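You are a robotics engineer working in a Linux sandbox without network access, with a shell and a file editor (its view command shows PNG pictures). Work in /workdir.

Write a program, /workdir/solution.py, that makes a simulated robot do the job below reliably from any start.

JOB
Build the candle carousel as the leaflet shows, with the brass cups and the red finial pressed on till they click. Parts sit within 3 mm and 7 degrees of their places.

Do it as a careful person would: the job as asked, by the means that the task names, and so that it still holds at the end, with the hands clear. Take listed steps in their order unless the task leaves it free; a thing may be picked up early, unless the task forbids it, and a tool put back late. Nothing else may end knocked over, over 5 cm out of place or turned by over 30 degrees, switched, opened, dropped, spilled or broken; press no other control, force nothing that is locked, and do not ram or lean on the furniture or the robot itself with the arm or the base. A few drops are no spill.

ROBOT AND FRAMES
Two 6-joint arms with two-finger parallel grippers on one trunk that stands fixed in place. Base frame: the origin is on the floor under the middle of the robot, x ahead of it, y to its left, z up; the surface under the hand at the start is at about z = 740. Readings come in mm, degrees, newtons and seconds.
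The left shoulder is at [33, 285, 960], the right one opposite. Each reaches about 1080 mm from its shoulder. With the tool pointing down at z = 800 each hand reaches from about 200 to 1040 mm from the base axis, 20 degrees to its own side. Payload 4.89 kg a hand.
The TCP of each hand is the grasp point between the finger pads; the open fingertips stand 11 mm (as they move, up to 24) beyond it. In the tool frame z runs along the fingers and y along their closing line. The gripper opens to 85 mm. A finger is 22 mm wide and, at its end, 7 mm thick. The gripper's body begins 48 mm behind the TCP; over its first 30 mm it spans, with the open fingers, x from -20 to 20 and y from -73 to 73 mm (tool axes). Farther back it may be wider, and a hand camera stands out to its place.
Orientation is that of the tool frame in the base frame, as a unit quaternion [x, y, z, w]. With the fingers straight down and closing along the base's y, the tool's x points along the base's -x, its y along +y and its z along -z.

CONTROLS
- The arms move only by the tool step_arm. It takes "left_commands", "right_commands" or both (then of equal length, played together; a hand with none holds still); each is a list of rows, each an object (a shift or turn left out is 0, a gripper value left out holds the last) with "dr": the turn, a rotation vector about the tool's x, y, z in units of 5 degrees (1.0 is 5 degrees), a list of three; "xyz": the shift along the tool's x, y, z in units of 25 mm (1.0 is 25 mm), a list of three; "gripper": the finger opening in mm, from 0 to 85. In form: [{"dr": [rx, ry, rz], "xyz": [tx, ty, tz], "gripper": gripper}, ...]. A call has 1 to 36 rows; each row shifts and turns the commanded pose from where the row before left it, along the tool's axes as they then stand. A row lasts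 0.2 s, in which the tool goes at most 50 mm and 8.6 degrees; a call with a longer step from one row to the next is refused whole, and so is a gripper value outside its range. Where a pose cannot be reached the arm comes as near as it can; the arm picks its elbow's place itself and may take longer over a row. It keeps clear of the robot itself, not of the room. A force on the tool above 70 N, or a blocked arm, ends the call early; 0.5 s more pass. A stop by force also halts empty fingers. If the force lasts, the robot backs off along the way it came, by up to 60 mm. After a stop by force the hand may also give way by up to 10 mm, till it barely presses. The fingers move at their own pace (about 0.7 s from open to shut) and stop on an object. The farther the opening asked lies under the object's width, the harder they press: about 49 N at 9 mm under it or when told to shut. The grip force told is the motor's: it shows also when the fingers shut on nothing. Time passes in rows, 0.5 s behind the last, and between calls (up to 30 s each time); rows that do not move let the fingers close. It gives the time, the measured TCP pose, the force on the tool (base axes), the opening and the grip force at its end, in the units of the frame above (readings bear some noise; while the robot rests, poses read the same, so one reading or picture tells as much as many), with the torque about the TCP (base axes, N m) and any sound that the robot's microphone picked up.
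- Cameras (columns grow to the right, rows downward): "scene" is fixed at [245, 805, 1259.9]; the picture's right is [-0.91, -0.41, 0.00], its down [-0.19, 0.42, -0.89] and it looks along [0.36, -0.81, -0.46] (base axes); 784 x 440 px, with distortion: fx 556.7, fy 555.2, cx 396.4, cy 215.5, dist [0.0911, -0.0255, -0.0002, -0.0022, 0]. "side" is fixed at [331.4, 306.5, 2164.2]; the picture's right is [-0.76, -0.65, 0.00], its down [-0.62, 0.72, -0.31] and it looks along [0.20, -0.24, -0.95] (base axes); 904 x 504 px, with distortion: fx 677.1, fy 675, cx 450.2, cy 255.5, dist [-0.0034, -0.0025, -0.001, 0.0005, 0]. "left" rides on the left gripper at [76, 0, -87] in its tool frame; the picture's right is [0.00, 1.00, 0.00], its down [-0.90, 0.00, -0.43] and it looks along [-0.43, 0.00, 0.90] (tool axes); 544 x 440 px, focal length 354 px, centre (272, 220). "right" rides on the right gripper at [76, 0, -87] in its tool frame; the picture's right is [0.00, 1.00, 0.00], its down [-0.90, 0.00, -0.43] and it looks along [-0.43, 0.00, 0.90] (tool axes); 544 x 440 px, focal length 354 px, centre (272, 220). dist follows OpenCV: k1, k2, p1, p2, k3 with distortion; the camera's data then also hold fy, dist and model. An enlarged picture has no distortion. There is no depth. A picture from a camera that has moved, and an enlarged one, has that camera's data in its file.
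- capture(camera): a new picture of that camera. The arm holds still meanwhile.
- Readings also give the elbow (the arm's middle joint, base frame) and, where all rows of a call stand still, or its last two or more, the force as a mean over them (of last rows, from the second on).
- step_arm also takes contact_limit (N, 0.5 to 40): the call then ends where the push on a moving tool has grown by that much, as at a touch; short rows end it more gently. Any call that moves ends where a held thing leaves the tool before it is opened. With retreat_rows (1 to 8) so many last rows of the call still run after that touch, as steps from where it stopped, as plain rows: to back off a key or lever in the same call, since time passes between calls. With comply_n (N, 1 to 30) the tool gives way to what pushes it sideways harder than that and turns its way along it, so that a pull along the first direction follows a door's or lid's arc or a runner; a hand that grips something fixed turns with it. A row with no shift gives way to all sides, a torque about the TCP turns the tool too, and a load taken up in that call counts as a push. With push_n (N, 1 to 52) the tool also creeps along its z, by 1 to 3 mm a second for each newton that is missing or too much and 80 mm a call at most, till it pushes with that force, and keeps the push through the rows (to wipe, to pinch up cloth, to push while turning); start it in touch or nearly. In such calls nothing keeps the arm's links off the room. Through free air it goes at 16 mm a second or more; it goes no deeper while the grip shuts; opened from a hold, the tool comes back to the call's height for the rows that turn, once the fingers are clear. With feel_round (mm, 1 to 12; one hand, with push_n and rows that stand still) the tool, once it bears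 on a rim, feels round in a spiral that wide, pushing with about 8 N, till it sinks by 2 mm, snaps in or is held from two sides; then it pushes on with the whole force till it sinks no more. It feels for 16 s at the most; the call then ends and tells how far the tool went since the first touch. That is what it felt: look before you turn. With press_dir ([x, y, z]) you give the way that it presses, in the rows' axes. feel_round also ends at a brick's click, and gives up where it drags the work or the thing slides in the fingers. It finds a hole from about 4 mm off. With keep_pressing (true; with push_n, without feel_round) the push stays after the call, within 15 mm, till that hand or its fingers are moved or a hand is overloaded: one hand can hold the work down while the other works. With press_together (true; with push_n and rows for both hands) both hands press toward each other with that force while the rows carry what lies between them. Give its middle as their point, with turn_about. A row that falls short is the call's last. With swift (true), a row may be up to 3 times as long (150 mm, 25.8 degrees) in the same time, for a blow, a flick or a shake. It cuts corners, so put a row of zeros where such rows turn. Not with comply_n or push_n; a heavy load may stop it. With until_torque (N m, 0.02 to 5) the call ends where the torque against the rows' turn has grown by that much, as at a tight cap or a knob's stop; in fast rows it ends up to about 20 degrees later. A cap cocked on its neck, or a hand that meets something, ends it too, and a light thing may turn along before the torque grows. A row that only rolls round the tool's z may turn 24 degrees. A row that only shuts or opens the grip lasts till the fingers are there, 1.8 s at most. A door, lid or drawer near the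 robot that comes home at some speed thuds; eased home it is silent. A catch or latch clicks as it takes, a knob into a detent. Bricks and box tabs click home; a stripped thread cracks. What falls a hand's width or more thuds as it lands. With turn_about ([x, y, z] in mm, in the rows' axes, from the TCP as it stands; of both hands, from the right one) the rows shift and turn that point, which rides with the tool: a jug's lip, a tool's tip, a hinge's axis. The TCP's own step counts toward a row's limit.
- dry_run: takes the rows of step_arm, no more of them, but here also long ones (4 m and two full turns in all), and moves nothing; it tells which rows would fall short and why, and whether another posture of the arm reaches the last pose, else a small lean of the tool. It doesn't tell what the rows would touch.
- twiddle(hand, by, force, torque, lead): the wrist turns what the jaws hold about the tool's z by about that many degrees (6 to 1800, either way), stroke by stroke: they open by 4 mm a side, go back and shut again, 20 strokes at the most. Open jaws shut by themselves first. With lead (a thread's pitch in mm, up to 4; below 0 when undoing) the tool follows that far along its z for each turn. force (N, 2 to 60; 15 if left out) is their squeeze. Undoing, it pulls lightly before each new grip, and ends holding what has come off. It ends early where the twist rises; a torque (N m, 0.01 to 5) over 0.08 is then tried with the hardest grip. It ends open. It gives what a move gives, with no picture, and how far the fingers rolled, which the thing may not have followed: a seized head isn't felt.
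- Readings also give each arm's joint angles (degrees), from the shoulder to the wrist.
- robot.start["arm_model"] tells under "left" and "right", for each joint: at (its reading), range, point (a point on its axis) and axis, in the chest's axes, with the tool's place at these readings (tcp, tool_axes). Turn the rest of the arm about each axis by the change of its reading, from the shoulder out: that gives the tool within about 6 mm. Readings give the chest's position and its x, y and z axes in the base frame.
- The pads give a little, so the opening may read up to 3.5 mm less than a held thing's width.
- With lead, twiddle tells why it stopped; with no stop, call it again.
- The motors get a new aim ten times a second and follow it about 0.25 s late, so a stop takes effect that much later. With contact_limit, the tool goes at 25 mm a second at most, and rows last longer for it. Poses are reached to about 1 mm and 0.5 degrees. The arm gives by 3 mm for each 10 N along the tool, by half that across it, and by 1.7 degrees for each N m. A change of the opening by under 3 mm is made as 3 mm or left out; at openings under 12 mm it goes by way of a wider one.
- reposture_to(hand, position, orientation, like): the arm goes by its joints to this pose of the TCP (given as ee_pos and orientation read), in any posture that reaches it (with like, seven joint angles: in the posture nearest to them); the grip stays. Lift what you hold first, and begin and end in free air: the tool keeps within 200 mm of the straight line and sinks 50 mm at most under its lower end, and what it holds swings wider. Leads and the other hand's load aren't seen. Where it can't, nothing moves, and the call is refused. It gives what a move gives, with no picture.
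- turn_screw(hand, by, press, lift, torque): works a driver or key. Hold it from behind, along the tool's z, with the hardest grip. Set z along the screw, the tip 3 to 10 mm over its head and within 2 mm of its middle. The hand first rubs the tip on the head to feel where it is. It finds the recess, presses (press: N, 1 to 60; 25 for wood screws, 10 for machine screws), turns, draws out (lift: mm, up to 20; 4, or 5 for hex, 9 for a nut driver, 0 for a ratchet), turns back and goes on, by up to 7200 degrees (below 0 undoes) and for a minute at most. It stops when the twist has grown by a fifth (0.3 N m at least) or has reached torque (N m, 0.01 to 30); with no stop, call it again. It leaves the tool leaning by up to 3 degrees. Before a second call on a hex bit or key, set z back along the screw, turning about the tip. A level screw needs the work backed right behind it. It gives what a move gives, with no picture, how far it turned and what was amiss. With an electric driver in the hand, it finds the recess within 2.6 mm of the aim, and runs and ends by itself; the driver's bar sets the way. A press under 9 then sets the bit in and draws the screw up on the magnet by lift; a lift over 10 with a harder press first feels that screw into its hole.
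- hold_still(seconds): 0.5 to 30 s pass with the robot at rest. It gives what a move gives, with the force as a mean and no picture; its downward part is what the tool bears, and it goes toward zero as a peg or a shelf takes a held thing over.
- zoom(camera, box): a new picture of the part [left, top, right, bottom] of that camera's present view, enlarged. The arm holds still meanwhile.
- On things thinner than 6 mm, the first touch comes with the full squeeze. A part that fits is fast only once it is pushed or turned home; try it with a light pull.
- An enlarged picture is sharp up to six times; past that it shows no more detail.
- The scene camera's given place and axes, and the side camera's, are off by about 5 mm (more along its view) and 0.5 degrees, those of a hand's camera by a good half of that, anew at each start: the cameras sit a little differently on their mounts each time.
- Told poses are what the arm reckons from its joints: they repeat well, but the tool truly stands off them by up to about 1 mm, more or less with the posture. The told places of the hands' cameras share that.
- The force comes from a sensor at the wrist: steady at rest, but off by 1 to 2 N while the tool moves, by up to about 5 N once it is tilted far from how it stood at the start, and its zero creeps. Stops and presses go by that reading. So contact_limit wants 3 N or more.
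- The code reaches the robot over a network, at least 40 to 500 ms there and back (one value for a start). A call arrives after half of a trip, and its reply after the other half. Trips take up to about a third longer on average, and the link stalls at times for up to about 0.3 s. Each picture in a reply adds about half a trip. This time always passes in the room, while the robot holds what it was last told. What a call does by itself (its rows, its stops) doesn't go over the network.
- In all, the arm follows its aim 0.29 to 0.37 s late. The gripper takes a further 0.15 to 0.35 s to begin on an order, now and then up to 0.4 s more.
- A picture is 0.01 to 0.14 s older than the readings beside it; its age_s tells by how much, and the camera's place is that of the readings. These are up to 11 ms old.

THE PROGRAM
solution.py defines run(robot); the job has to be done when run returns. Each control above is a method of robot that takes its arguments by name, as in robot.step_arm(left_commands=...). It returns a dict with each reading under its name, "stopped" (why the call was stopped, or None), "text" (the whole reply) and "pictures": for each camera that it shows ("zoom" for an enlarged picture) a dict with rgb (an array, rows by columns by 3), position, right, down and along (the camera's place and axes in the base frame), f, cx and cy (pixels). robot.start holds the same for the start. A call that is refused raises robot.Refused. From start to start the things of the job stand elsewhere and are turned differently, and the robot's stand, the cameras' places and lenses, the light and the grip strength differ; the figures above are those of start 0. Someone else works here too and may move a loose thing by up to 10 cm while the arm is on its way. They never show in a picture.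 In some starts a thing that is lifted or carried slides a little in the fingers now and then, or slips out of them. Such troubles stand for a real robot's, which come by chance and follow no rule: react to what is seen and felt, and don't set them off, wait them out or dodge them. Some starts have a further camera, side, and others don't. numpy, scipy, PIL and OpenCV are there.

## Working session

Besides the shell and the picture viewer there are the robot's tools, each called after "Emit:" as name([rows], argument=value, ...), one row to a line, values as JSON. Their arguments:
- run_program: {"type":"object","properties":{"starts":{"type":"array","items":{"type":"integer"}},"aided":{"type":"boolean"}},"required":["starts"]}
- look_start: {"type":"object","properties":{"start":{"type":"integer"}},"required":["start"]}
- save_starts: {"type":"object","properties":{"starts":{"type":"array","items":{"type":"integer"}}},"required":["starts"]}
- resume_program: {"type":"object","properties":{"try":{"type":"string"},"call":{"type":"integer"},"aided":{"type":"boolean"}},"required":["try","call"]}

Start 0 reads:
time_s: 0.0
left_ee_pos: [580.8, 180.1, 981.5]
left_orientation: [0.0, 1.0, 0.0, 0.0]
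left_force: [0.0, 0.0, 0.0]
left_ft_torque: [0.0, 0.0, 0.0]
left_finger_gap: 85.3
left_finger_force: 0.0
left_joint angles: [11.2, 13.0, 0.0, 99.6, 112.5, 90.0, 11.2]
left_elbow: [152.0, 395.1, 1374.0]
right_ee_pos: [550.2, -264.0, 1026.4]
right_orientation: [0.0, 1.0, 0.0, 0.001]
right_force: [0.0, 0.0, 0.0]
right_ft_torque: [0.0, 0.0, 0.0]
right_finger_gap: 85.3
right_finger_force: 0.1
right_joint angles: [2.6, 3.0, 0.0, 104.2, 107.3, 90.0, 2.5]
right_elbow: [82.1, -412.1, 1384.0]
chest position: [0.1, -0.2, 960.0]
chest axes: [[1.0, 0.0, 0.0], [0.0, 1.0, 0.0], [0.0, 0.0, 1.0]]
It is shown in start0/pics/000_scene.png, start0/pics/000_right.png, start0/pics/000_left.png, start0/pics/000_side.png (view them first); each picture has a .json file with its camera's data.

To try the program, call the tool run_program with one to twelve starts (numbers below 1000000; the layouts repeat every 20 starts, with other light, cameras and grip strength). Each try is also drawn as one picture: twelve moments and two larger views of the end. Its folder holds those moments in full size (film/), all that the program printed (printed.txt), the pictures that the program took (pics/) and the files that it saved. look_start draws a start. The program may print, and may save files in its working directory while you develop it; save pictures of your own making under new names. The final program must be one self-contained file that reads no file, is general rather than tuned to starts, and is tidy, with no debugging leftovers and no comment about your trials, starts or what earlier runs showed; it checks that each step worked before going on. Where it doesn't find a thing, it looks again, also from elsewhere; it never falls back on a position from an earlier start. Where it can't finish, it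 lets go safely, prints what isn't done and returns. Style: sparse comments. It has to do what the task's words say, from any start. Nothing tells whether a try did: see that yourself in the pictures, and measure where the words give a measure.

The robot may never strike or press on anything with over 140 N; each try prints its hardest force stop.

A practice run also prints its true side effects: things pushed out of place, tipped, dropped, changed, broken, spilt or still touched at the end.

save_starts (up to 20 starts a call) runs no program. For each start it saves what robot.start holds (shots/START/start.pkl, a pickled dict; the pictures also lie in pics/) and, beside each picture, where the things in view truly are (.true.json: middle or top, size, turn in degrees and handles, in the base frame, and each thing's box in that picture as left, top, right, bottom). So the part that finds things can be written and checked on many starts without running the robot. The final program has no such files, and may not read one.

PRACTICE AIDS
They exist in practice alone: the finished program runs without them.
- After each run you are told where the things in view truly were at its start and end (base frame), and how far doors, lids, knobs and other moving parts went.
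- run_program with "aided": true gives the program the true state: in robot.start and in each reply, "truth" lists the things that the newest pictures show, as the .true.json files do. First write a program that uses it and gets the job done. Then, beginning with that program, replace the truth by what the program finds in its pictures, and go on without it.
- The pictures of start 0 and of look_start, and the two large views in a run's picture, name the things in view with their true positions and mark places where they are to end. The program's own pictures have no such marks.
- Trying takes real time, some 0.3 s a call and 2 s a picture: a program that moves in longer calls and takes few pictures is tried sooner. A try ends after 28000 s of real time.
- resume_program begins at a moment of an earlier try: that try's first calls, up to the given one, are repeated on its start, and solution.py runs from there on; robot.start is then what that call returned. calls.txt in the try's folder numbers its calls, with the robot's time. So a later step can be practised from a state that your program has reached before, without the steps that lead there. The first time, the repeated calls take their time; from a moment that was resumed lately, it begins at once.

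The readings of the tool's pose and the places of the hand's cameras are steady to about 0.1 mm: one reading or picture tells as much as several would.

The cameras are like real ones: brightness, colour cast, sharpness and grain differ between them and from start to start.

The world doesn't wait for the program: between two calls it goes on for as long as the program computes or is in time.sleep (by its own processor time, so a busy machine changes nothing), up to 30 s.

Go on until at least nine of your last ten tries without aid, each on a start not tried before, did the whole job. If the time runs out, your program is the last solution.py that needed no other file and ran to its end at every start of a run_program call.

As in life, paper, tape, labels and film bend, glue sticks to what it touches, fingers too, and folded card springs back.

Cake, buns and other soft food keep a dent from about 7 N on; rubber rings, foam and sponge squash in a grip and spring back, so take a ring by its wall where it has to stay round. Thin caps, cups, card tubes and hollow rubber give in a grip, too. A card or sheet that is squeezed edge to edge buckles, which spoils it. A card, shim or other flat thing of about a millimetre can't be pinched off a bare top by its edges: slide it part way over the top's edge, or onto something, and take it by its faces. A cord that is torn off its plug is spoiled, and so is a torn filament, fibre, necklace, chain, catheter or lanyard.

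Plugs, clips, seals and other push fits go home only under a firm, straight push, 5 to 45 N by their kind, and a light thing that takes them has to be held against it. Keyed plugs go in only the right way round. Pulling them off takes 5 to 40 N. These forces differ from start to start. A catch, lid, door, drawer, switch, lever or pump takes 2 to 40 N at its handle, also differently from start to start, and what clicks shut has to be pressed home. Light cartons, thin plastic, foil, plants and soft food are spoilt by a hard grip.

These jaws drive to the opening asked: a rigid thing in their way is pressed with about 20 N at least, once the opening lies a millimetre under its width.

```bash
cd /workdir; ls -laR . | head -50; cat start0/pics/*.json; nproc; free -g; python3 -c "import numpy, scipy, cv2, PIL; print(numpy.__version__, scipy.__version__, cv2.__version__, PIL.__version__)"; python3 --version
```

```text
.:
total 16
drwxr-xr-x  4 agent agent 4096 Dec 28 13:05 .
drwxr-xr-x 22 root  root  4096 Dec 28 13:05 ..
drwxr-xr-x  2 agent agent 4096 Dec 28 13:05 pics
drwxr-xr-x  3 agent agent 4096 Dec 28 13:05 start0

./pics:
total 8
drwxr-xr-x 2 agent agent 4096 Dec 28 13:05 .
drwxr-xr-x 4 agent agent 4096 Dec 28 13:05 ..

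./start0:
total 12
drwxr-xr-x 3 agent agent 4096 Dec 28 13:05 .
drwxr-xr-x 4 agent agent 4096 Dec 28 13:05 ..
drwxr-xr-x 2 agent agent 4096 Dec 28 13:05 pics

./start0/pics:
total 2000
drwxr-xr-x 2 agent agent   4096 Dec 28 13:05 .
drwxr-xr-x 3 agent agent   4096 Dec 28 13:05 ..
-rw-r--r-- 1 agent agent    195 Jan  1  1970 000_left.json
-rw-r--r-- 1 agent agent 339352 Jan  1  1970 000_left.png
-rw-r--r-- 1 agent agent    188 Jan  1  1970 000_right.json
-rw-r--r-- 1 agent agent 372374 Jan  1  1970 000_right.png
-rw-r--r-- 1 agent agent    275 Jan  1  1970 000_scene.json
-rw-r--r-- 1 agent agent 574191 Jan  1  1970 000_scene.png
-rw-r--r-- 1 agent agent    276 Jan  1  1970 000_side.json
-rw-r--r-- 1 agent agent 731250 Jan  1  1970 000_side.png
{"position": [504.2, 179.3, 1068.3], "right": [0.0007, 1.0, -0.0003], "down": [0.9035, -0.0004, 0.4286], "along": [0.4286, -0.0006, -0.9035], "f": 353.8, "cx": 272.0, "cy": 220.0, "age_s": 0.023}{"position": [474.4, -264.2, 1114.3], "right": [-0.0001, 1.0, -0.0], "down": [0.903, 0.0001, 0.4297], "along": [0.4297, -0.0, -0.903], "f": 353.8, "cx": 272.0, "cy": 220.0, "age_s": 0.019}{"position": [245.0, 805.0, 1259.9], "right": [-0.913, -0.408, 0.0], "down": [-0.1885, 0.4219, -0.8868], "along": [0.3619, -0.8096, -0.4621], "f": 556.7, "cx": 396.4, "cy": 215.5, "fy": 555.2, "dist": [0.0911, -0.0255, -0.0002, -0.0022, 0], "model": "radial", "age_s": 0.095}{"position": [331.4, 306.5, 2164.2], "right": [-0.7623, -0.6472, 0.0], "down": [-0.6153, 0.7247, -0.3102], "along": [0.2008, -0.2365, -0.9507], "f": 677.1, "cx": 450.2, "cy": 255.5, "fy": 675.0, "dist": [-0.0034, -0.0025, -0.001, 0.0005, 0], "model": "radial", "age_s": 0.072}2
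               total        used        free      shared  buff/cache   available
Mem:               3           0           3           0           0           3
Swap:              0           0           0
2.3.5 1.16.1 4.12.0 12.3.0
Python 3.13.15
```

View /workdir/start0/pics/000_scene.png

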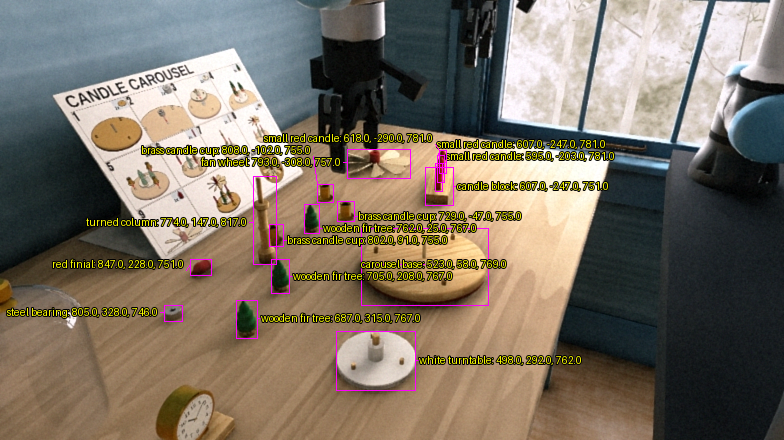

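View /workdir/start0/pics/000_side.png

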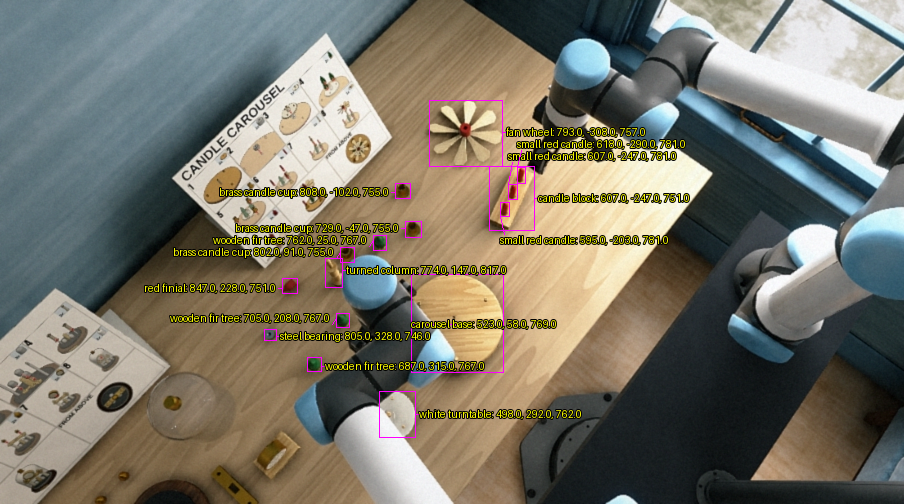

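View /workdir/start0/pics/000_left.png

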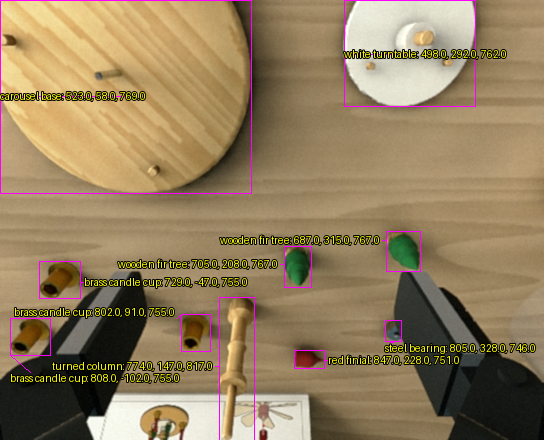

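View /workdir/start0/pics/000_right.png

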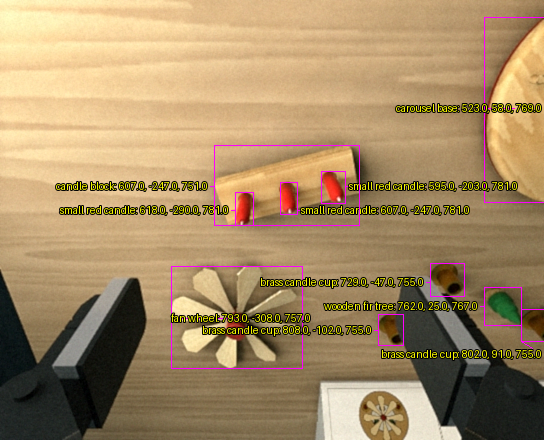

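Emit:
save_starts(starts=[0,1,2,3,4,5,6,7,8,9,10,11,12,13,14,15,16,17,18,19])

```text
shots/0: start.pkl, pics/000_scene.true.json, pics/000_right.true.json, pics/000_left.true.json, pics/000_side.true.json
shots/1: start.pkl, pics/000_scene.true.json, pics/000_right.true.json, pics/000_left.true.json, pics/000_side.true.json
shots/2: start.pkl, pics/000_scene.true.json, pics/000_right.true.json, pics/000_left.true.json, pics/000_side.true.json
shots/3: start.pkl, pics/000_scene.true.json, pics/000_right.true.json, pics/000_left.true.json, pics/000_side.true.json
shots/4: start.pkl, pics/000_scene.true.json, pics/000_right.true.json, pics/000_left.true.json, pics/000_side.true.json
shots/5: start.pkl, pics/000_scene.true.json, pics/000_right.true.json, pics/000_left.true.json, pics/000_side.true.json
shots/6: start.pkl, pics/000_scene.true.json, pics/000_right.true.json, pics/000_left.true.json, pics/000_side.true.json
shots/7: start.pkl, pics/000_scene.true.json, pics/000_right.true.json, pics/000_left.true.json, pics/000_side.true.json
shots/8: start.pkl, pics/000_scene.true.json, pics/000_right.true.json, pics/000_left.true.json, pics/000_side.true.json
shots/9: start.pkl, pics/000_scene.true.json, pics/000_right.true.json, pics/000_left.true.json, pics/000_side.true.json
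shots/10: start.pkl, pics/000_scene.true.json, pics/000_right.true.json, pics/000_left.true.json, pics/000_side.true.json
shots/11: start.pkl, pics/000_scene.true.json, pics/000_right.true.json, pics/000_left.true.json, pics/000_side.true.json
shots/12: start.pkl, pics/000_scene.true.json, pics/000_right.true.json, pics/000_left.true.json, pics/000_side.true.json
shots/13: start.pkl, pics/000_scene.true.json, pics/000_right.true.json, pics/000_left.true.json, pics/000_side.true.json
shots/14: start.pkl, pics/000_scene.true.json, pics/000_right.true.json, pics/000_left.true.json, pics/000_side.true.json
shots/15: start.pkl, pics/000_scene.true.json, pics/000_right.true.json, pics/000_left.true.json, pics/000_side.true.json
shots/16: start.pkl, pics/000_scene.true.json, pics/000_right.true.json, pics/000_left.true.json, pics/000_side.true.json
shots/17: start.pkl, pics/000_scene.true.json, pics/000_right.true.json, pics/000_left.true.json, pics/000_side.true.json
shots/18: start.pkl, pics/000_scene.true.json, pics/000_right.true.json, pics/000_left.true.json, pics/000_side.true.json
shots/19: start.pkl, pics/000_scene.true.json, pics/000_right.true.json, pics/000_left.true.json, pics/000_side.true.json
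```

```bash
cd /workdir; ls shots/0 shots/0/pics; cat shots/0/pics/000_scene.true.json; echo; python3 -c "
import pickle
s=pickle.load(open('shots/0/start.pkl','rb'))
for k,v in s.items():
    if k=='pictures':
        for c,p in v.items(): print(c,{a:(b.shape if hasattr(b,'shape') else b) for a,b in p.items()})
    else: print(k,v)
"
```

```text
shots/0:
pics
start.pkl

shots/0/pics:
000_left.json
000_left.png
000_left.true.json
000_right.json
000_right.png
000_right.true.json
000_scene.json
000_scene.png
000_scene.true.json
000_side.json
000_side.png
000_side.true.json
{"time_s": 0.0, "things": [{"name": "carousel base", "centre": [523.0, 58.0, 769.0], "size": [210.0, 210.0, 59.0], "yaw": 44.0, "tilt": 0, "foot_top_z": [740.0, 799.0], "box": [361, 228, 488, 305]}, {"name": "steel bearing", "centre": [805.0, 328.0, 746.0], "size": [22.0, 22.0, 12.0], "yaw": -58.0, "tilt": 0, "foot_top_z": [740.0, 752.0], "box": [164, 305, 182, 321]}, {"name": "white turntable", "centre": [498.0, 292.0, 762.0], "size": [104.0, 104.0, 44.0], "yaw": 153.0, "tilt": 0, "foot_top_z": [740.0, 784.0], "box": [336, 331, 415, 390]}, {"name": "wooden fir tree", "centre": [762.0, 25.0, 767.0], "size": [27.0, 27.0, 55.0], "yaw": -13.0, "tilt": 0, "foot_top_z": [740.0, 795.0], "box": [304, 204, 319, 233]}, {"name": "wooden fir tree", "centre": [687.0, 315.0, 767.0], "size": [27.0, 27.0, 55.0], "yaw": 174.0, "tilt": 0, "foot_top_z": [740.0, 795.0], "box": [236, 300, 257, 338]}, {"name": "wooden fir tree", "centre": [705.0, 208.0, 767.0], "size": [27.0, 27.0, 55.0], "yaw": 3.0, "tilt": 0, "foot_top_z": [740.0, 795.0], "box": [271, 259, 289, 293]}, {"name": "turned column", "centre": [774.0, 147.0, 817.0], "size": [28.0, 28.0, 155.0], "yaw": 72.0, "tilt": 0, "foot_top_z": [740.0, 895.0], "box": [253,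 176, 276, 264]}, {"name": "fan wheel", "centre": [793.0, -308.0, 757.0], "size": [170.0, 170.0, 34.0], "yaw": 75.0, "tilt": 0, "foot_top_z": [740.0, 774.0], "box": [347, 149, 410, 178]}, {"name": "small red candle", "centre": [595.0, -203.0, 781.0], "size": [14.0, 14.0, 70.0], "yaw": 105.0, "tilt": 0, "foot_top_z": [746.0, 816.0], "box": [435, 163, 442, 191]}, {"name": "small red candle", "centre": [607.0, -247.0, 781.0], "size": [14.0, 14.0, 70.0], "yaw": 105.0, "tilt": 0, "foot_top_z": [746.0, 816.0], "box": [437, 155, 444, 182]}, {"name": "small red candle", "centre": [618.0, -290.0, 781.0], "size": [14.0, 14.0, 70.0], "yaw": 105.0, "tilt": 0, "foot_top_z": [746.0, 816.0], "box": [439, 150, 446, 173]}, {"name": "red finial", "centre": [847.0, 228.0, 751.0], "size": [21.0, 21.0, 35.0], "yaw": -93.0, "tilt": 88, "foot_top_z": [739.0, 762.0], "box": [190, 259, 211, 275]}, {"name": "brass candle cup", "centre": [729.0, -47.0, 755.0], "size": [34.0, 34.0, 30.0], "yaw": 123.0, "tilt": 0, "foot_top_z": [740.0, 770.0], "box": [337, 201, 354, 221]}, {"name": "brass candle cup", "centre": [802.0, 91.0, 755.0], "size": [34.0, 34.0, 30.0], "yaw": 32.0, "tilt": 0, "foot_top_z": [740.0, 770.0], "box": [269, 224, 283, 246]}, {"name": "brass candle cup", "centre": [808.0, -102.0, 755.0], "size": [34.0, 34.0, 30.0], "yaw": 63.0, "tilt": 0, "foot_top_z": [740.0, 770.0], "box": [317, 184, 333, 202]}, {"name": "candle block", "centre": [607.0, -247.0, 751.0], "size": [144.0, 48.0, 22.0], "yaw": 105.0, "tilt": 0, "foot_top_z": [740.0, 762.0], "box": [425, 167, 453, 205]}]}
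stopped None
text time_s: 0.0
left_ee_pos: [580.8, 180.1, 981.5]
left_orientation: [0.0, 1.0, 0.0, 0.0]
left_force: [0.0, 0.0, 0.0]
left_ft_torque: [0.0, 0.0, 0.0]
left_finger_gap: 85.3
left_finger_force: 0.0
left_joint angles: [11.2, 13.0, 0.0, 99.6, 112.5, 90.0, 11.2]
left_elbow: [152.0, 395.1, 1374.0]
right_ee_pos: [550.2, -264.0, 1026.4]
right_orientation: [0.0, 1.0, 0.0, 0.001]
right_force: [0.0, 0.0, 0.0]
right_ft_torque: [0.0, 0.0, 0.0]
right_finger_gap: 85.3
right_finger_force: 0.1
right_joint angles: [2.6, 3.0, 0.0, 104.2, 107.3, 90.0, 2.5]
right_elbow: [82.1, -412.1, 1384.0]
chest position: [0.1, -0.2, 960.0]
chest axes: [[1.0, 0.0, 0.0], [0.0, 1.0, 0.0], [0.0, 0.0, 1.0]]
time_s 0.0
left_ee_pos [580.8, 180.1, 981.5]
left_orientation [0.0, 1.0, 0.0, 0.0]
left_force [0.0, 0.0, 0.0]
left_ft_torque [0.0, 0.0, 0.0]
left_finger_gap 85.3
left_finger_force 0.0
left_joint angles [11.2, 13.0, 0.0, 99.6, 112.5, 90.0, 11.2]
left_elbow [152.0, 395.1, 1374.0]
right_ee_pos [550.2, -264.0, 1026.4]
right_orientation [0.0, 1.0, 0.0, 0.001]
right_force [0.0, 0.0, 0.0]
right_ft_torque [0.0, 0.0, 0.0]
right_finger_gap 85.3
right_finger_force 0.1
right_joint angles [2.6, 3.0, 0.0, 104.2, 107.3, 90.0, 2.5]
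right_elbow [82.1, -412.1, 1384.0]
chest position [0.1, -0.2, 960.0]
chest axes [[1.0, 0.0, 0.0], [0.0, 1.0, 0.0], [0.0, 0.0, 1.0]]
scene {'position': (3,), 'right': (3,), 'down': (3,), 'along': (3,), 'f': 556.7, 'cx': 396.4, 'cy': 215.5, 'fy': 555.2, 'dist': (5,), 'model': 'radial', 'age_s': 0.095, 'rgb': (440, 784, 3)}
right {'position': (3,), 'right': (3,), 'down': (3,), 'along': (3,), 'f': 353.8, 'cx': 272.0, 'cy': 220.0, 'age_s': 0.019, 'rgb': (440, 544, 3)}
left {'position': (3,), 'right': (3,), 'down': (3,), 'along': (3,), 'f': 353.8, 'cx': 272.0, 'cy': 220.0, 'age_s': 0.023, 'rgb': (440, 544, 3)}
side {'position': (3,), 'right': (3,), 'down': (3,), 'along': (3,), 'f': 677.1, 'cx': 450.2, 'cy': 255.5, 'fy': 675.0, 'dist': (5,), 'model': 'radial', 'age_s': 0.072, 'rgb': (504, 904, 3)}
arm_model {'left': {'at': [11.19, 13.0, 0.0, 99.58, 112.55, 89.99, 11.19], 'range': [[-170.0, 170.0], [-95.0, 112.0], [0.0, 0.0], [2.0, 164.0], [-66.0, 273.0], [-170.0, 170.0], [-175.0, 175.0]], 'point': [[60.0, 420.0, 0.0], [33.2, 284.6, 0.0], [33.2, 284.6, 0.0], [152.4, 394.6, 414.1], [507.5, 324.3, 263.6], [482.8, 199.7, 263.6], [580.9, 180.3, 163.6]], 'axis': [[0.0, 0.0, -1.0], [0.1941, 0.981, 0.0], [0.0, 0.0, 0.0], [0.1941, 0.981, 0.0], [-0.1941, -0.981, 0.0], [0.981, -0.1941, -0.0005], [0.0005, 0.0, 1.0]], 'slides': [False, False, False, False, False, False, False], 'tcp': [580.8, 180.3, 21.5], 'tool_axes': [[-1.0, 0.0001, 0.0005], [0.0001, 1.0, 0.0], [-0.0005, 0.0, -1.0]]}, 'right': {'at': [2.55, 2.98, 0.0, 104.25, 107.28, 90.0, 2.52], 'range': [[-170.0, 170.0], [-95.0, 112.0], [0.0, 0.0], [2.0, 164.0], [-66.0, 273.0], [-170.0, 170.0], [-175.0, 175.0]], 'point': [[60.0, -420.0, 0.0], [53.9, -282.1, 0.0], [53.9, -282.1, 0.0], [81.8, -412.0, 424.4], [455.8, -395.3, 308.3], [450.1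, -268.5, 308.3], [550.1, -264.0, 208.4]], 'axis': [[0.0, 0.0, 1.0], [-0.0446, 0.999, 0.0], [0.0, 0.0, 0.0], [-0.0446, 0.999, 0.0], [0.0446, -0.999, 0.0], [-0.999, -0.0446, -0.0009], [0.0009, 0.0001, -1.0]], 'slides': [False, False, False, False, False, False, False], 'tcp': [550.3, -264.0, 66.4], 'tool_axes': [[-1.0, -0.0005, -0.0009], [-0.0005, 1.0, 0.0001], [0.0009, 0.0001, -1.0]]}}
```

```bash
cd /workdir; cat > tools_load.py <<'E'
import json,glob,pickle
def truth(s):
    out={}
    for f in sorted(glob.glob(f'/workdir/shots/{s}/pics/*.true.json')):
        for t in json.load(open(f))['things']:
            out[(t['name'],tuple(t['centre']))]=t
    return sorted(out.values(),key=lambda t:t['name'])
def start(s): return pickle.load(open(f'/workdir/shots/{s}/start.pkl','rb'))
E
python3 -c "
from tools_load import *
for s in range(20):
    st=start(s)
    print('==',s,st['left_ee_pos'],st['right_ee_pos'],st['left_orientation'],st['right_orientation'],st['chest position'],st['pictures']['scene']['position'], list(st['pictures']))
    T=truth(s)
    print(len(T),'; '.join(f\"{t['name'].split()[-1]} {[int(x) for x in t['centre']]} {[int(x) for x in t['size']]} t{t['tilt']}\" for t in T))
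" | head -c 22000
```

```text
== 0 [580.8, 180.1, 981.5] [550.2, -264.0, 1026.4] [0.0, 1.0, 0.0, 0.0] [0.0, 1.0, 0.0, 0.001] [0.1, -0.2, 960.0] [ 245.   805.  1259.9] ['scene', 'right', 'left', 'side']
16 cup [729, -47, 755] [34, 34, 30] t0; cup [802, 91, 755] [34, 34, 30] t0; cup [808, -102, 755] [34, 34, 30] t0; block [607, -247, 751] [144, 48, 22] t0; base [523, 58, 769] [210, 210, 59] t0; wheel [793, -308, 757] [170, 170, 34] t0; finial [847, 228, 751] [21, 21, 35] t88; candle [595, -203, 781] [14, 14, 70] t0; candle [607, -247, 781] [14, 14, 70] t0; candle [618, -290, 781] [14, 14, 70] t0; bearing [805, 328, 746] [22, 22, 12] t0; column [774, 147, 817] [28, 28, 155] t0; turntable [498, 292, 762] [104, 104, 44] t0; tree [762, 25, 767] [27, 27, 55] t0; tree [687, 315, 767] [27, 27, 55] t0; tree [705, 208, 767] [27, 27, 55] t0
== 1 [695.8, 277.1, 1016.2] [630.9, -186.5, 1026.5] [0.0, 1.0, -0.001, 0.0] [0.0, 1.0, 0.0, 0.0] [0.0, -0.1, 960.0] [  73.9  690.9 1153.6] ['scene', 'right', 'left', 'side']
16 cup [492, 181, 755] [34, 34, 30] t0; cup [774, -80, 755] [34, 34, 30] t0; cup [772, -204, 755] [34, 34, 30] t0; base [595, -70, 769] [210, 210, 59] t0; dome [695, 430, 834] [132, 132, 189] t0; wheel [644, -344, 757] [170, 170, 34] t0; finial [558, 305, 751] [21, 21, 35] t88; candle [452, -265, 781] [14, 14, 70] t0; candle [466, -308, 781] [14, 14, 70] t0; candle [480, -350, 781] [14, 14, 70] t0; bearing [431, -78, 746] [22, 22, 12] t0; column [722, 105, 817] [28, 28, 155] t0; turntable [606, 136, 762] [104, 104, 44] t0; tree [814, 255, 767] [27, 27, 55] t0; tree [780, 184, 767] [27, 27, 55] t0; tree [417, -139, 767] [27, 27, 55] t0
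== 2 [532.2, 176.5, 1000.5] [568.1, -293.8, 1045.8] [0.001, 1.0, -0.001, 0.0] [0.0, 1.0, 0.001, -0.001] [-0.1, -0.2, 960.0] [ 301.2  859.1 1151.1] ['scene', 'right', 'left', 'side']
16 cup [778, 56, 755] [34, 34, 30] t0; cup [748, -16, 755] [34, 34, 30] t0; cup [743, -77, 755] [34, 34, 30] t0; base [602, -47, 769] [210, 210, 59] t0; head [520, 445, 783] [58, 27, 72] t0; wheel [689, -283, 757] [170, 170, 34] t0; finial [603, 134, 751] [21, 21, 35] t88; candle [393, -163, 781] [14, 14, 70] t0; candle [371, -203, 781] [14, 14, 70] t0; candle [350, -242, 781] [14, 14, 70] t0; bearing [672, 175, 746] [22, 22, 12] t0; column [677, 96, 817] [28, 28, 155] t0; turntable [491, 177, 762] [104, 104, 44] t0; tree [744, 149, 767] [27, 27, 55] t0; tree [607, 288, 767] [27, 27, 55] t0; tree [426, 37, 767] [27, 27, 55] t0
== 3 [566.5, 287.7, 1064.7] [602.5, -163.0, 1081.1] [0.0, 1.0, 0.0, 0.0] [0.0, 1.0, 0.0, 0.0] [0.2, -0.0, 959.9] [   1.9  709.7 1075.3] ['scene', 'right', 'left', 'side']
16 cup [756, 99, 755] [34, 34, 30] t0; cup [774, -66, 755] [34, 34, 30] t0; cup [688, 198, 755] [34, 34, 30] t0; base [595, 20, 769] [210, 210, 59] t0; head [520, 495, 783] [58, 27, 72] t0; wheel [682, -230, 757] [170, 170, 34] t0; finial [632, 265, 751] [21, 21, 35] t88; candle [517, -201, 781] [14, 14, 70] t0; candle [514, -246, 781] [14, 14, 70] t0; candle [510, -291, 781] [14, 14, 70] t0; bearing [398, 6, 746] [22, 22, 12] t0; column [746, 196, 817] [28, 28, 155] t0; turntable [460, 284, 762] [104, 104, 44] t0; tree [846, 350, 767] [27, 27, 55] t0; tree [530, 171, 767] [27, 27, 55] t0; tree [416, 127, 767] [27, 27, 55] t0
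== 4 [702.8, 357.8, 1026.1] [536.1, -163.5, 1067.5] [-0.001, 1.0, 0.0, 0.001] [0.0, 1.0, 0.0, 0.0] [-0.0, 0.0, 959.9] [ 202.8  781.8 1091.4] ['scene', 'right', 'left', 'side']
16 cup [773, 281, 755] [34, 34, 30] t0; cup [839, 75, 755] [34, 34, 30] t0; cup [822, -181, 755] [34, 34, 30] t0; base [660, 4, 769] [210, 210, 59] t0; dome [795, 480, 834] [132, 132, 189] t0; wheel [772, -331, 757] [170, 170, 34] t0; finial [747, 216, 751] [21, 21, 35] t88; candle [594, -247, 781] [14, 14, 70] t0; candle [602, -292, 781] [14, 14, 70] t0; candle [610, -336, 781] [14, 14, 70] t0; bearing [723, 146, 746] [22, 22, 12] t0; column [859, 1, 817] [28, 28, 155] t0; turntable [567, 257, 762] [104, 104, 44] t0; tree [892, 222, 767] [27, 27, 55] t0; tree [645, 345, 767] [27, 27, 55] t0; tree [672, 240, 767] [27, 27, 55] t0
== 5 [540.3, 328.3, 1073.8] [620.6, -116.0, 989.6] [0.0, 1.0, 0.0, 0.0] [0.0, 1.0, 0.0, 0.0] [0.0, -0.0, 959.9] [ 113.2 -664.3 1077.1] ['scene', 'right', 'left', 'side']
16 cup [499, 306, 755] [34, 34, 30] t0; cup [785, -47, 755] [34, 34, 30] t0; cup [786, 169, 755] [34, 34, 30] t0; block [557, -144, 751] [144, 48, 22] t0; base [640, 73, 769] [210, 210, 59] t0; wheel [727, -190, 757] [170, 170, 34] t0; finial [431, 92, 751] [21, 21, 35] t88; candle [550, -99, 781] [14, 14, 70] t0; candle [557, -144, 781] [14, 14, 70] t0; candle [564, -188, 781] [14, 14, 70] t0; bearing [692, 286, 746] [22, 22, 12] t0; column [739, 238, 817] [28, 28, 155] t0; turntable [683, 438, 762] [104, 104, 44] t0; tree [639, -73, 767] [27, 27, 55] t0; tree [494, 209, 767] [27, 27, 55] t0; tree [800, 296, 767] [27, 27, 55] t0
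== 6 [551.3, 348.4, 1029.9] [530.4, -181.2, 1089.5] [0.0, 1.0, 0.0, 0.0] [0.0, 1.0, 0.0, 0.0] [-0.0, -0.1, 960.1] [ 335.5  923.7 1157.8] ['scene', 'right', 'left', 'side']
16 cup [635, 323, 755] [34, 34, 30] t0; cup [680, 186, 755] [34, 34, 30] t0; cup [751, 105, 755] [34, 34, 30] t0; base [576, 15, 769] [210, 210, 59] t0; head [520, 495, 783] [58, 27, 72] t0; wheel [701, -289, 757] [170, 170, 34] t0; finial [734, 338, 751] [21, 21, 35] t88; candle [496, -184, 781] [14, 14, 70] t0; candle [507, -227, 781] [14, 14, 70] t0; candle [519, -271, 781] [14, 14, 70] t0; bearing [618, 248, 746] [22, 22, 12] t0; column [703, 247, 817] [28, 28, 155] t0; turntable [500, 365, 762] [104, 104, 44] t0; tree [607, 200, 767] [27, 27, 55] t0; tree [419, 186, 767] [27, 27, 55] t0; tree [394, 85, 767] [27, 27, 55] t0
== 7 [555.9, 242.4, 1027.8] [594.3, -283.7, 1060.2] [0.0, 1.0, 0.0, 0.0] [-0.001, 1.0, 0.0, 0.0] [0.1, -0.3, 960.0] [ 139.3 1123.3 1273.6] ['scene', 'right', 'left', 'side']
16 cup [646, 111, 755] [34, 34, 30] t0; cup [750, -173, 755] [34, 34, 30] t0; cup [748, -97, 755] [34, 34, 30] t0; base [595, -30, 769] [210, 210, 59] t0; head [520, 445, 783] [58, 27, 72] t0; wheel [524, -339, 757] [170, 170, 34] t0; finial [734, -37, 751] [21, 21, 35] t88; candle [366, -117, 781] [14, 14, 70] t0; candle [366, -162, 781] [14, 14, 70] t0; candle [366, -207, 781] [14, 14, 70] t0; bearing [419, 43, 746] [22, 22, 12] t0; column [740, 95, 817] [28, 28, 155] t0; turntable [414, 301, 762] [104, 104, 44] t0; tree [437, -71, 767] [27, 27, 55] t0; tree [601, 237, 767] [27, 27, 55] t0; tree [757, 19, 767] [27, 27, 55] t0
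== 8 [622.4, 252.0, 1069.6] [605.7, -309.7, 1020.7] [0.0, 1.0, 0.0, 0.0] [0.0, 1.0, 0.0, 0.0] [0.0, -0.1, 959.9] [ 265.5  770.7 1142.7] ['scene', 'right', 'left', 'side']
16 cup [753, -28, 755] [34, 34, 30] t0; cup [399, -73, 755] [34, 34, 30] t0; cup [663, 130, 755] [34, 34, 30] t0; block [478, -316, 751] [144, 48, 22] t0; base [598, -82, 769] [210, 210, 59] t0; wheel [641, -353, 757] [170, 170, 34] t0; finial [771, 167, 751] [21, 21, 35] t88; candle [489, -273, 781] [14, 14, 70] t0; candle [478, -316, 781] [14, 14, 70] t0; candle [466, -360, 781] [14, 14, 70] t0; bearing [364, -132, 746] [22, 22, 12] t0; column [702, 77, 817] [28, 28, 155] t0; turntable [558, 238, 762] [104, 104, 44] t0; tree [612, 104, 767] [27, 27, 55] t0; tree [399, 42, 767] [27, 27, 55] t0; tree [705, 202, 767] [27, 27, 55] t0
== 9 [562.3, 339.0, 1078.0] [546.1, -126.3, 1003.0] [-0.001, 1.0, 0.0, 0.0] [0.0, 1.0, 0.0, 0.0] [0.1, 0.1, 960.1] [  66.1 1239.9 1369.9] ['scene', 'right', 'left', 'side']
16 cup [907, 395, 755] [34, 34, 30] t0; cup [784, 165, 755] [34, 34, 30] t0; cup [858, 67, 755] [34, 34, 30] t0; block [596, -105, 751] [144, 48, 22] t0; base [541, 119, 769] [210, 210, 59] t0; wheel [806, -160, 757] [170, 170, 34] t0; finial [846, 239, 751] [21, 21, 35] t88; candle [587, -61, 781] [14, 14, 70] t0; candle [596, -105, 781] [14, 14, 70] t0; candle [605, -149, 781] [14, 14, 70] t0; bearing [731, 171, 746] [22, 22, 12] t0; column [894, 333, 817] [28, 28, 155] t0; turntable [780, 456, 762] [104, 104, 44] t0; tree [890, 169, 767] [27, 27, 55] t0; tree [674, 336, 767] [27, 27, 55] t0; tree [751, 250, 767] [27, 27, 55] t0
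== 10 [525.8, 349.5, 1071.1] [538.1, -159.2, 1039.6] [0.0, 1.0, 0.0, 0.0] [0.0, 1.0, 0.0, 0.0] [0.1, -0.0, 960.1] [ 107.2  778.4 1198.7] ['scene', 'right', 'left', 'side']
16 cup [549, 210, 755] [34, 34, 30] t0; cup [721, 230, 755] [34, 34, 30] t0; cup [853, 187, 755] [34, 34, 30] t0; block [523, -31, 751] [144, 48, 22] t0; base [695, 70, 769] [210, 210, 59] t0; wheel [717, -268, 757] [170, 170, 34] t0; finial [879, 330, 751] [21, 21, 35] t88; candle [517, 14, 781] [14, 14, 70] t0; candle [523, -31, 781] [14, 14, 70] t0; candle [530, -75, 781] [14, 14, 70] t0; bearing [498, 120, 746] [22, 22, 12] t0; column [850, 128, 817] [28, 28, 155] t0; turntable [662, 326, 762] [104, 104, 44] t0; tree [893, 388, 767] [27, 27, 55] t0; tree [450, 210, 767] [27, 27, 55] t0; tree [845, 266, 767] [27, 27, 55] t0
== 11 [564.0, 488.4, 1061.3] [605.0, -40.9, 990.5] [0.0, 1.0, 0.001, 0.0] [0.0, 1.0, 0.0, 0.0] [0.1, -0.1, 960.0] [ 121.1 -577.1 1195.6] ['scene', 'right', 'left', 'side']
16 cup [839, 215, 755] [34, 34, 30] t0; cup [845, 127, 755] [34, 34, 30] t0; cup [808, 65, 755] [34, 34, 30] t0; block [577, -21, 751] [144, 48, 22] t0; base [578, 209, 769] [210, 210, 59] t0; wheel [739, -132, 757] [170, 170, 34] t0; finial [677, 28, 751] [21, 21, 35] t88; candle [581, 23, 781] [14, 14, 70] t0; candle [577, -21, 781] [14, 14, 70] t0; candle [572, -66, 781] [14, 14, 70] t0; bearing [789, 131, 746] [22, 22, 12] t0; column [864, 291, 817] [28, 28, 155] t0; turntable [580, 427, 762] [104, 104, 44] t0; tree [729, 298, 767] [27, 27, 55] t0; tree [776, 383, 767] [27, 27, 55] t0; tree [850, 374, 767] [27, 27, 55] t0
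== 12 [657.8, 376.8, 1048.3] [540.9, -146.6, 1023.1] [0.0, 1.0, -0.001, 0.001] [0.0, 1.0, 0.0, 0.0] [0.2, -0.0, 960.0] [-115.4 -690.6 1230.7] ['scene', 'right', 'left', 'side']
16 cup [732, -10, 755] [34, 34, 30] t0; cup [671, 4, 755] [34, 34, 30] t0; cup [756, -126, 755] [34, 34, 30] t0; base [485, 49, 769] [210, 210, 59] t0; dome [745, 480, 834] [132, 132, 189] t0; wheel [745, -368, 757] [170, 170, 34] t0; finial [816, -68, 751] [21, 21, 35] t88; candle [582, -136, 781] [14, 14, 70] t0; candle [567, -178, 781] [14, 14, 70] t0; candle [551, -220, 781] [14, 14, 70] t0; bearing [716, 117, 746] [22, 22, 12] t0; column [768, 107, 817] [28, 28, 155] t0; turntable [485, 254, 762] [104, 104, 44] t0; tree [801, 232, 767] [27, 27, 55] t0; tree [685, 243, 767] [27, 27, 55] t0; tree [740, 179, 767] [27, 27, 55] t0
== 13 [557.3, 363.4, 1042.5] [554.2, -85.0, 1082.2] [-0.001, 1.0, -0.001, 0.001] [0.0, 1.0, 0.0, 0.0] [-0.0, 0.1, 960.1] [ -61.7 1169.9 1203.6] ['scene', 'right', 'left', 'side']
16 cup [633, 338, 755] [34, 34, 30] t0; cup [449, 41, 755] [34, 34, 30] t0; cup [820, 91, 755] [34, 34, 30] t0; base [645, 20, 769] [210, 210, 59] t0; head [570, 495, 783] [58, 27, 72] t0; wheel [744, -232, 757] [170, 170, 34] t0; finial [839, 235, 751] [21, 21, 35] t88; candle [405, -53, 781] [14, 14, 70] t0; candle [431, -89, 781] [14, 14, 70] t0; candle [458, -126, 781] [14, 14, 70] t0; bearing [797, -38, 746] [22, 22, 12] t0; column [677, 266, 817] [28, 28, 155] t0; turntable [446, 280, 762] [104, 104, 44] t0; tree [716, 197, 767] [27, 27, 55] t0; tree [706, 386, 767] [27, 27, 55] t0; tree [767, 359, 767] [27, 27, 55] t0
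== 14 [686.3, 349.7, 1011.1] [541.8, -143.6, 1077.0] [0.0, 1.0, 0.0, 0.0] [0.0, 1.0, 0.0, 0.0] [0.2, -0.0, 960.2] [ 217.9  803.7 1291. ] ['scene', 'right', 'left', 'side']
16 cup [761, 4, 755] [34, 34, 30] t0; cup [409, -9, 755] [34, 34, 30] t0; cup [776, 104, 755] [34, 34, 30] t0; base [595, 70, 769] [210, 210, 59] t0; dome [695, 580, 834] [132, 132, 189] t0; wheel [655, -229, 757] [170, 170, 34] t0; finial [674, 248, 751] [21, 21, 35] t88; candle [505, -136, 781] [14, 14, 70] t0; candle [505, -181, 781] [14, 14, 70] t0; candle [504, -226, 781] [14, 14, 70] t0; bearing [807, 369, 746] [22, 22, 12] t0; column [729, 303, 817] [28, 28, 155] t0; turntable [404, 312, 762] [104, 104, 44] t0; tree [600, 317, 767] [27, 27, 55] t0; tree [540, 246, 767] [27, 27, 55] t0; tree [649, 324, 767] [27, 27, 55] t0
== 15 [584.9, 477.0, 1068.2] [603.4, -151.3, 1053.3] [0.0, 1.0, 0.0, 0.0] [0.0, 1.0, 0.0, 0.0] [0.1, -0.1, 959.9] [ -40.3 -608.3 1173.3] ['scene', 'right', 'left', 'side']
16 cup [778, 294, 755] [34, 34, 30] t0; cup [816, 68, 755] [34, 34, 30] t0; cup [827, -5, 755] [34, 34, 30] t0; base [657, 74, 769] [210, 210, 59] t0; head [570, 545, 783] [58, 27, 72] t0; wheel [733, -178, 757] [170, 170, 34] t0; finial [690, 335, 751] [21, 21, 35] t88; candle [466, -56, 781] [14, 14, 70] t0; candle [463, -101, 781] [14, 14, 70] t0; candle [459, -146, 781] [14, 14, 70] t0; bearing [499, 130, 746] [22, 22, 12] t0; column [793, 232, 817] [28, 28, 155] t0; turntable [532, 271, 762] [104, 104, 44] t0; tree [624, 364, 767] [27, 27, 55] t0; tree [625, 423, 767] [27, 27, 55] t0; tree [707, 231, 767] [27, 27, 55] t0
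== 16 [613.1, 379.7, 1044.9] [552.2, -97.0, 1025.6] [0.0, 1.0, 0.0, 0.0] [0.0, 1.0, 0.0, 0.0] [-0.0, 0.1, 960.0] [ -63.9  662.3 1254.7] ['scene', 'right', 'left', 'side']
16 cup [399, 120, 755] [34, 34, 30] t0; cup [412, 12, 755] [34, 34, 30] t0; cup [407, -77, 755] [34, 34, 30] t0; block [498, -190, 751] [144, 48, 22] t0; base [595, 70, 769] [210, 210, 59] t0; wheel [666, -287, 757] [170, 170, 34] t0; finial [603, 254, 751] [21, 21, 35] t88; candle [492, -145, 781] [14, 14, 70] t0; candle [498, -190, 781] [14, 14, 70] t0; candle [504, -234, 781] [14, 14, 70] t0; bearing [744, 90, 746] [22, 22, 12] t0; column [698, 296, 817] [28, 28, 155] t0; turntable [446, 300, 762] [104, 104, 44] t0; tree [714, 383, 767] [27, 27, 55] t0; tree [437, 208, 767] [27, 27, 55] t0; tree [603, 365, 767] [27, 27, 55] t0
== 17 [592.7, 339.0, 1008.8] [554.3, -83.6, 1022.6] [0.0, 1.0, -0.001, 0.0] [0.0, 1.0, 0.0, 0.0] [0.0, 0.0, 960.0] [  70.8 1183.  1274.5] ['scene', 'right', 'left', 'side']
16 cup [647, 422, 755] [34, 34, 30] t0; cup [573, 223, 755] [34, 34, 30] t0; cup [783, -68, 755] [34, 34, 30] t0; block [570, -191, 751] [144, 48, 22] t0; base [618, 61, 769] [210, 210, 59] t0; wheel [754, -288, 757] [170, 170, 34] t0; finial [820, 284, 751] [21, 21, 35] t88; candle [579, -146, 781] [14, 14, 70] t0; candle [570, -191, 781] [14, 14, 70] t0; candle [562, -235, 781] [14, 14, 70] t0; bearing [635, 231, 746] [22, 22, 12] t0; column [795, 228, 817] [28, 28, 155] t0; turntable [534, 354, 762] [104, 104, 44] t0; tree [793, 146, 767] [27, 27, 55] t0; tree [434, 175, 767] [27, 27, 55] t0; tree [729, 307, 767] [27, 27, 55] t0
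== 18 [512.9, 225.4, 1040.8] [648.2, -326.0, 1050.0] [-0.002, 1.0, -0.001, -0.001] [-0.001, 1.0, 0.0, 0.002] [0.1, 0.0, 959.9] [  95.6  727.4 1161.2] ['scene', 'right', 'left', 'side']
16 cup [886, -89, 755] [34, 34, 30] t0; cup [711, 186, 755] [34, 34, 30] t0; cup [824, 205, 755] [34, 34, 30] t0; block [563, -167, 751] [144, 48, 22] t0; base [745, 20, 769] [210, 210, 59] t0; wheel [723, -277, 757] [170, 170, 34] t0; finial [752, 306, 751] [21, 21, 35] t88; candle [572, -123, 781] [14, 14, 70] t0; candle [563, -167, 781] [14, 14, 70] t0; candle [554, -212, 781] [14, 14, 70] t0; bearing [870, 307, 746] [22, 22, 12] t0; column [887, 227, 817] [28, 28, 155] t0; turntable [643, 364, 762] [104, 104, 44] t0; tree [678, -117, 767] [27, 27, 55] t0; tree [521, 92, 767] [27, 27, 55] t0; tree [753, 399, 767] [27, 27, 55] t0
== 19 [610.2, 469.1, 1079.9] [622.5, -76.6, 1007.6] [0.0, 1.0, 0.0, 0.0] [0.0, 1.0, 0.0, 0.0] [0.0, 0.0, 959.9] [ 143.8  933.  1124.7] ['scene', 'right', 'left', 'side']
16 cup [743, 341, 755] [34, 34, 30] t0; cup [777, 192, 755] [34, 34, 30] t0; cup [764, -33, 755] [34, 34, 30] t0; base [571, 67, 769] [210, 210, 59] t0; dome [695, 580, 834] [132, 132, 189] t0; wheel [610, -147, 757] [170, 170, 34] t0; finial [726, 104, 751] [21, 21, 35] t88; candle [451, -103, 781] [14, 14, 70] t0; candle [438, -146, 781] [14, 14, 70] t0; candle [425, -189, 781] [14, 14, 70] t0; bearing [696, 206, 746] [22, 22, 12] t0; column [752, 265, 817] [28, 28, 155] t0; turntable [595, 272, 762] [104, 104, 44] t0; tree [351, 192, 767] [27, 27, 55] t0; tree [775, 19, 767] [27, 27, 55] t0; tree [725, 450, 767] [27, 27, 55] t0
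```

```bash
cd /workdir; mkdir -p v; python3 -c "
from PIL import Image
for k in range(2):
    im=Image.new('RGB',(784*2,440*5))
    for i in range(10):
        im.paste(Image.open(f'shots/{k*10+i}/pics/000_scene.png'),((i%2)*784,(i//2)*440))
    im.save(f'v/scenes{k}.png')
"
```

```text
(no output)
```

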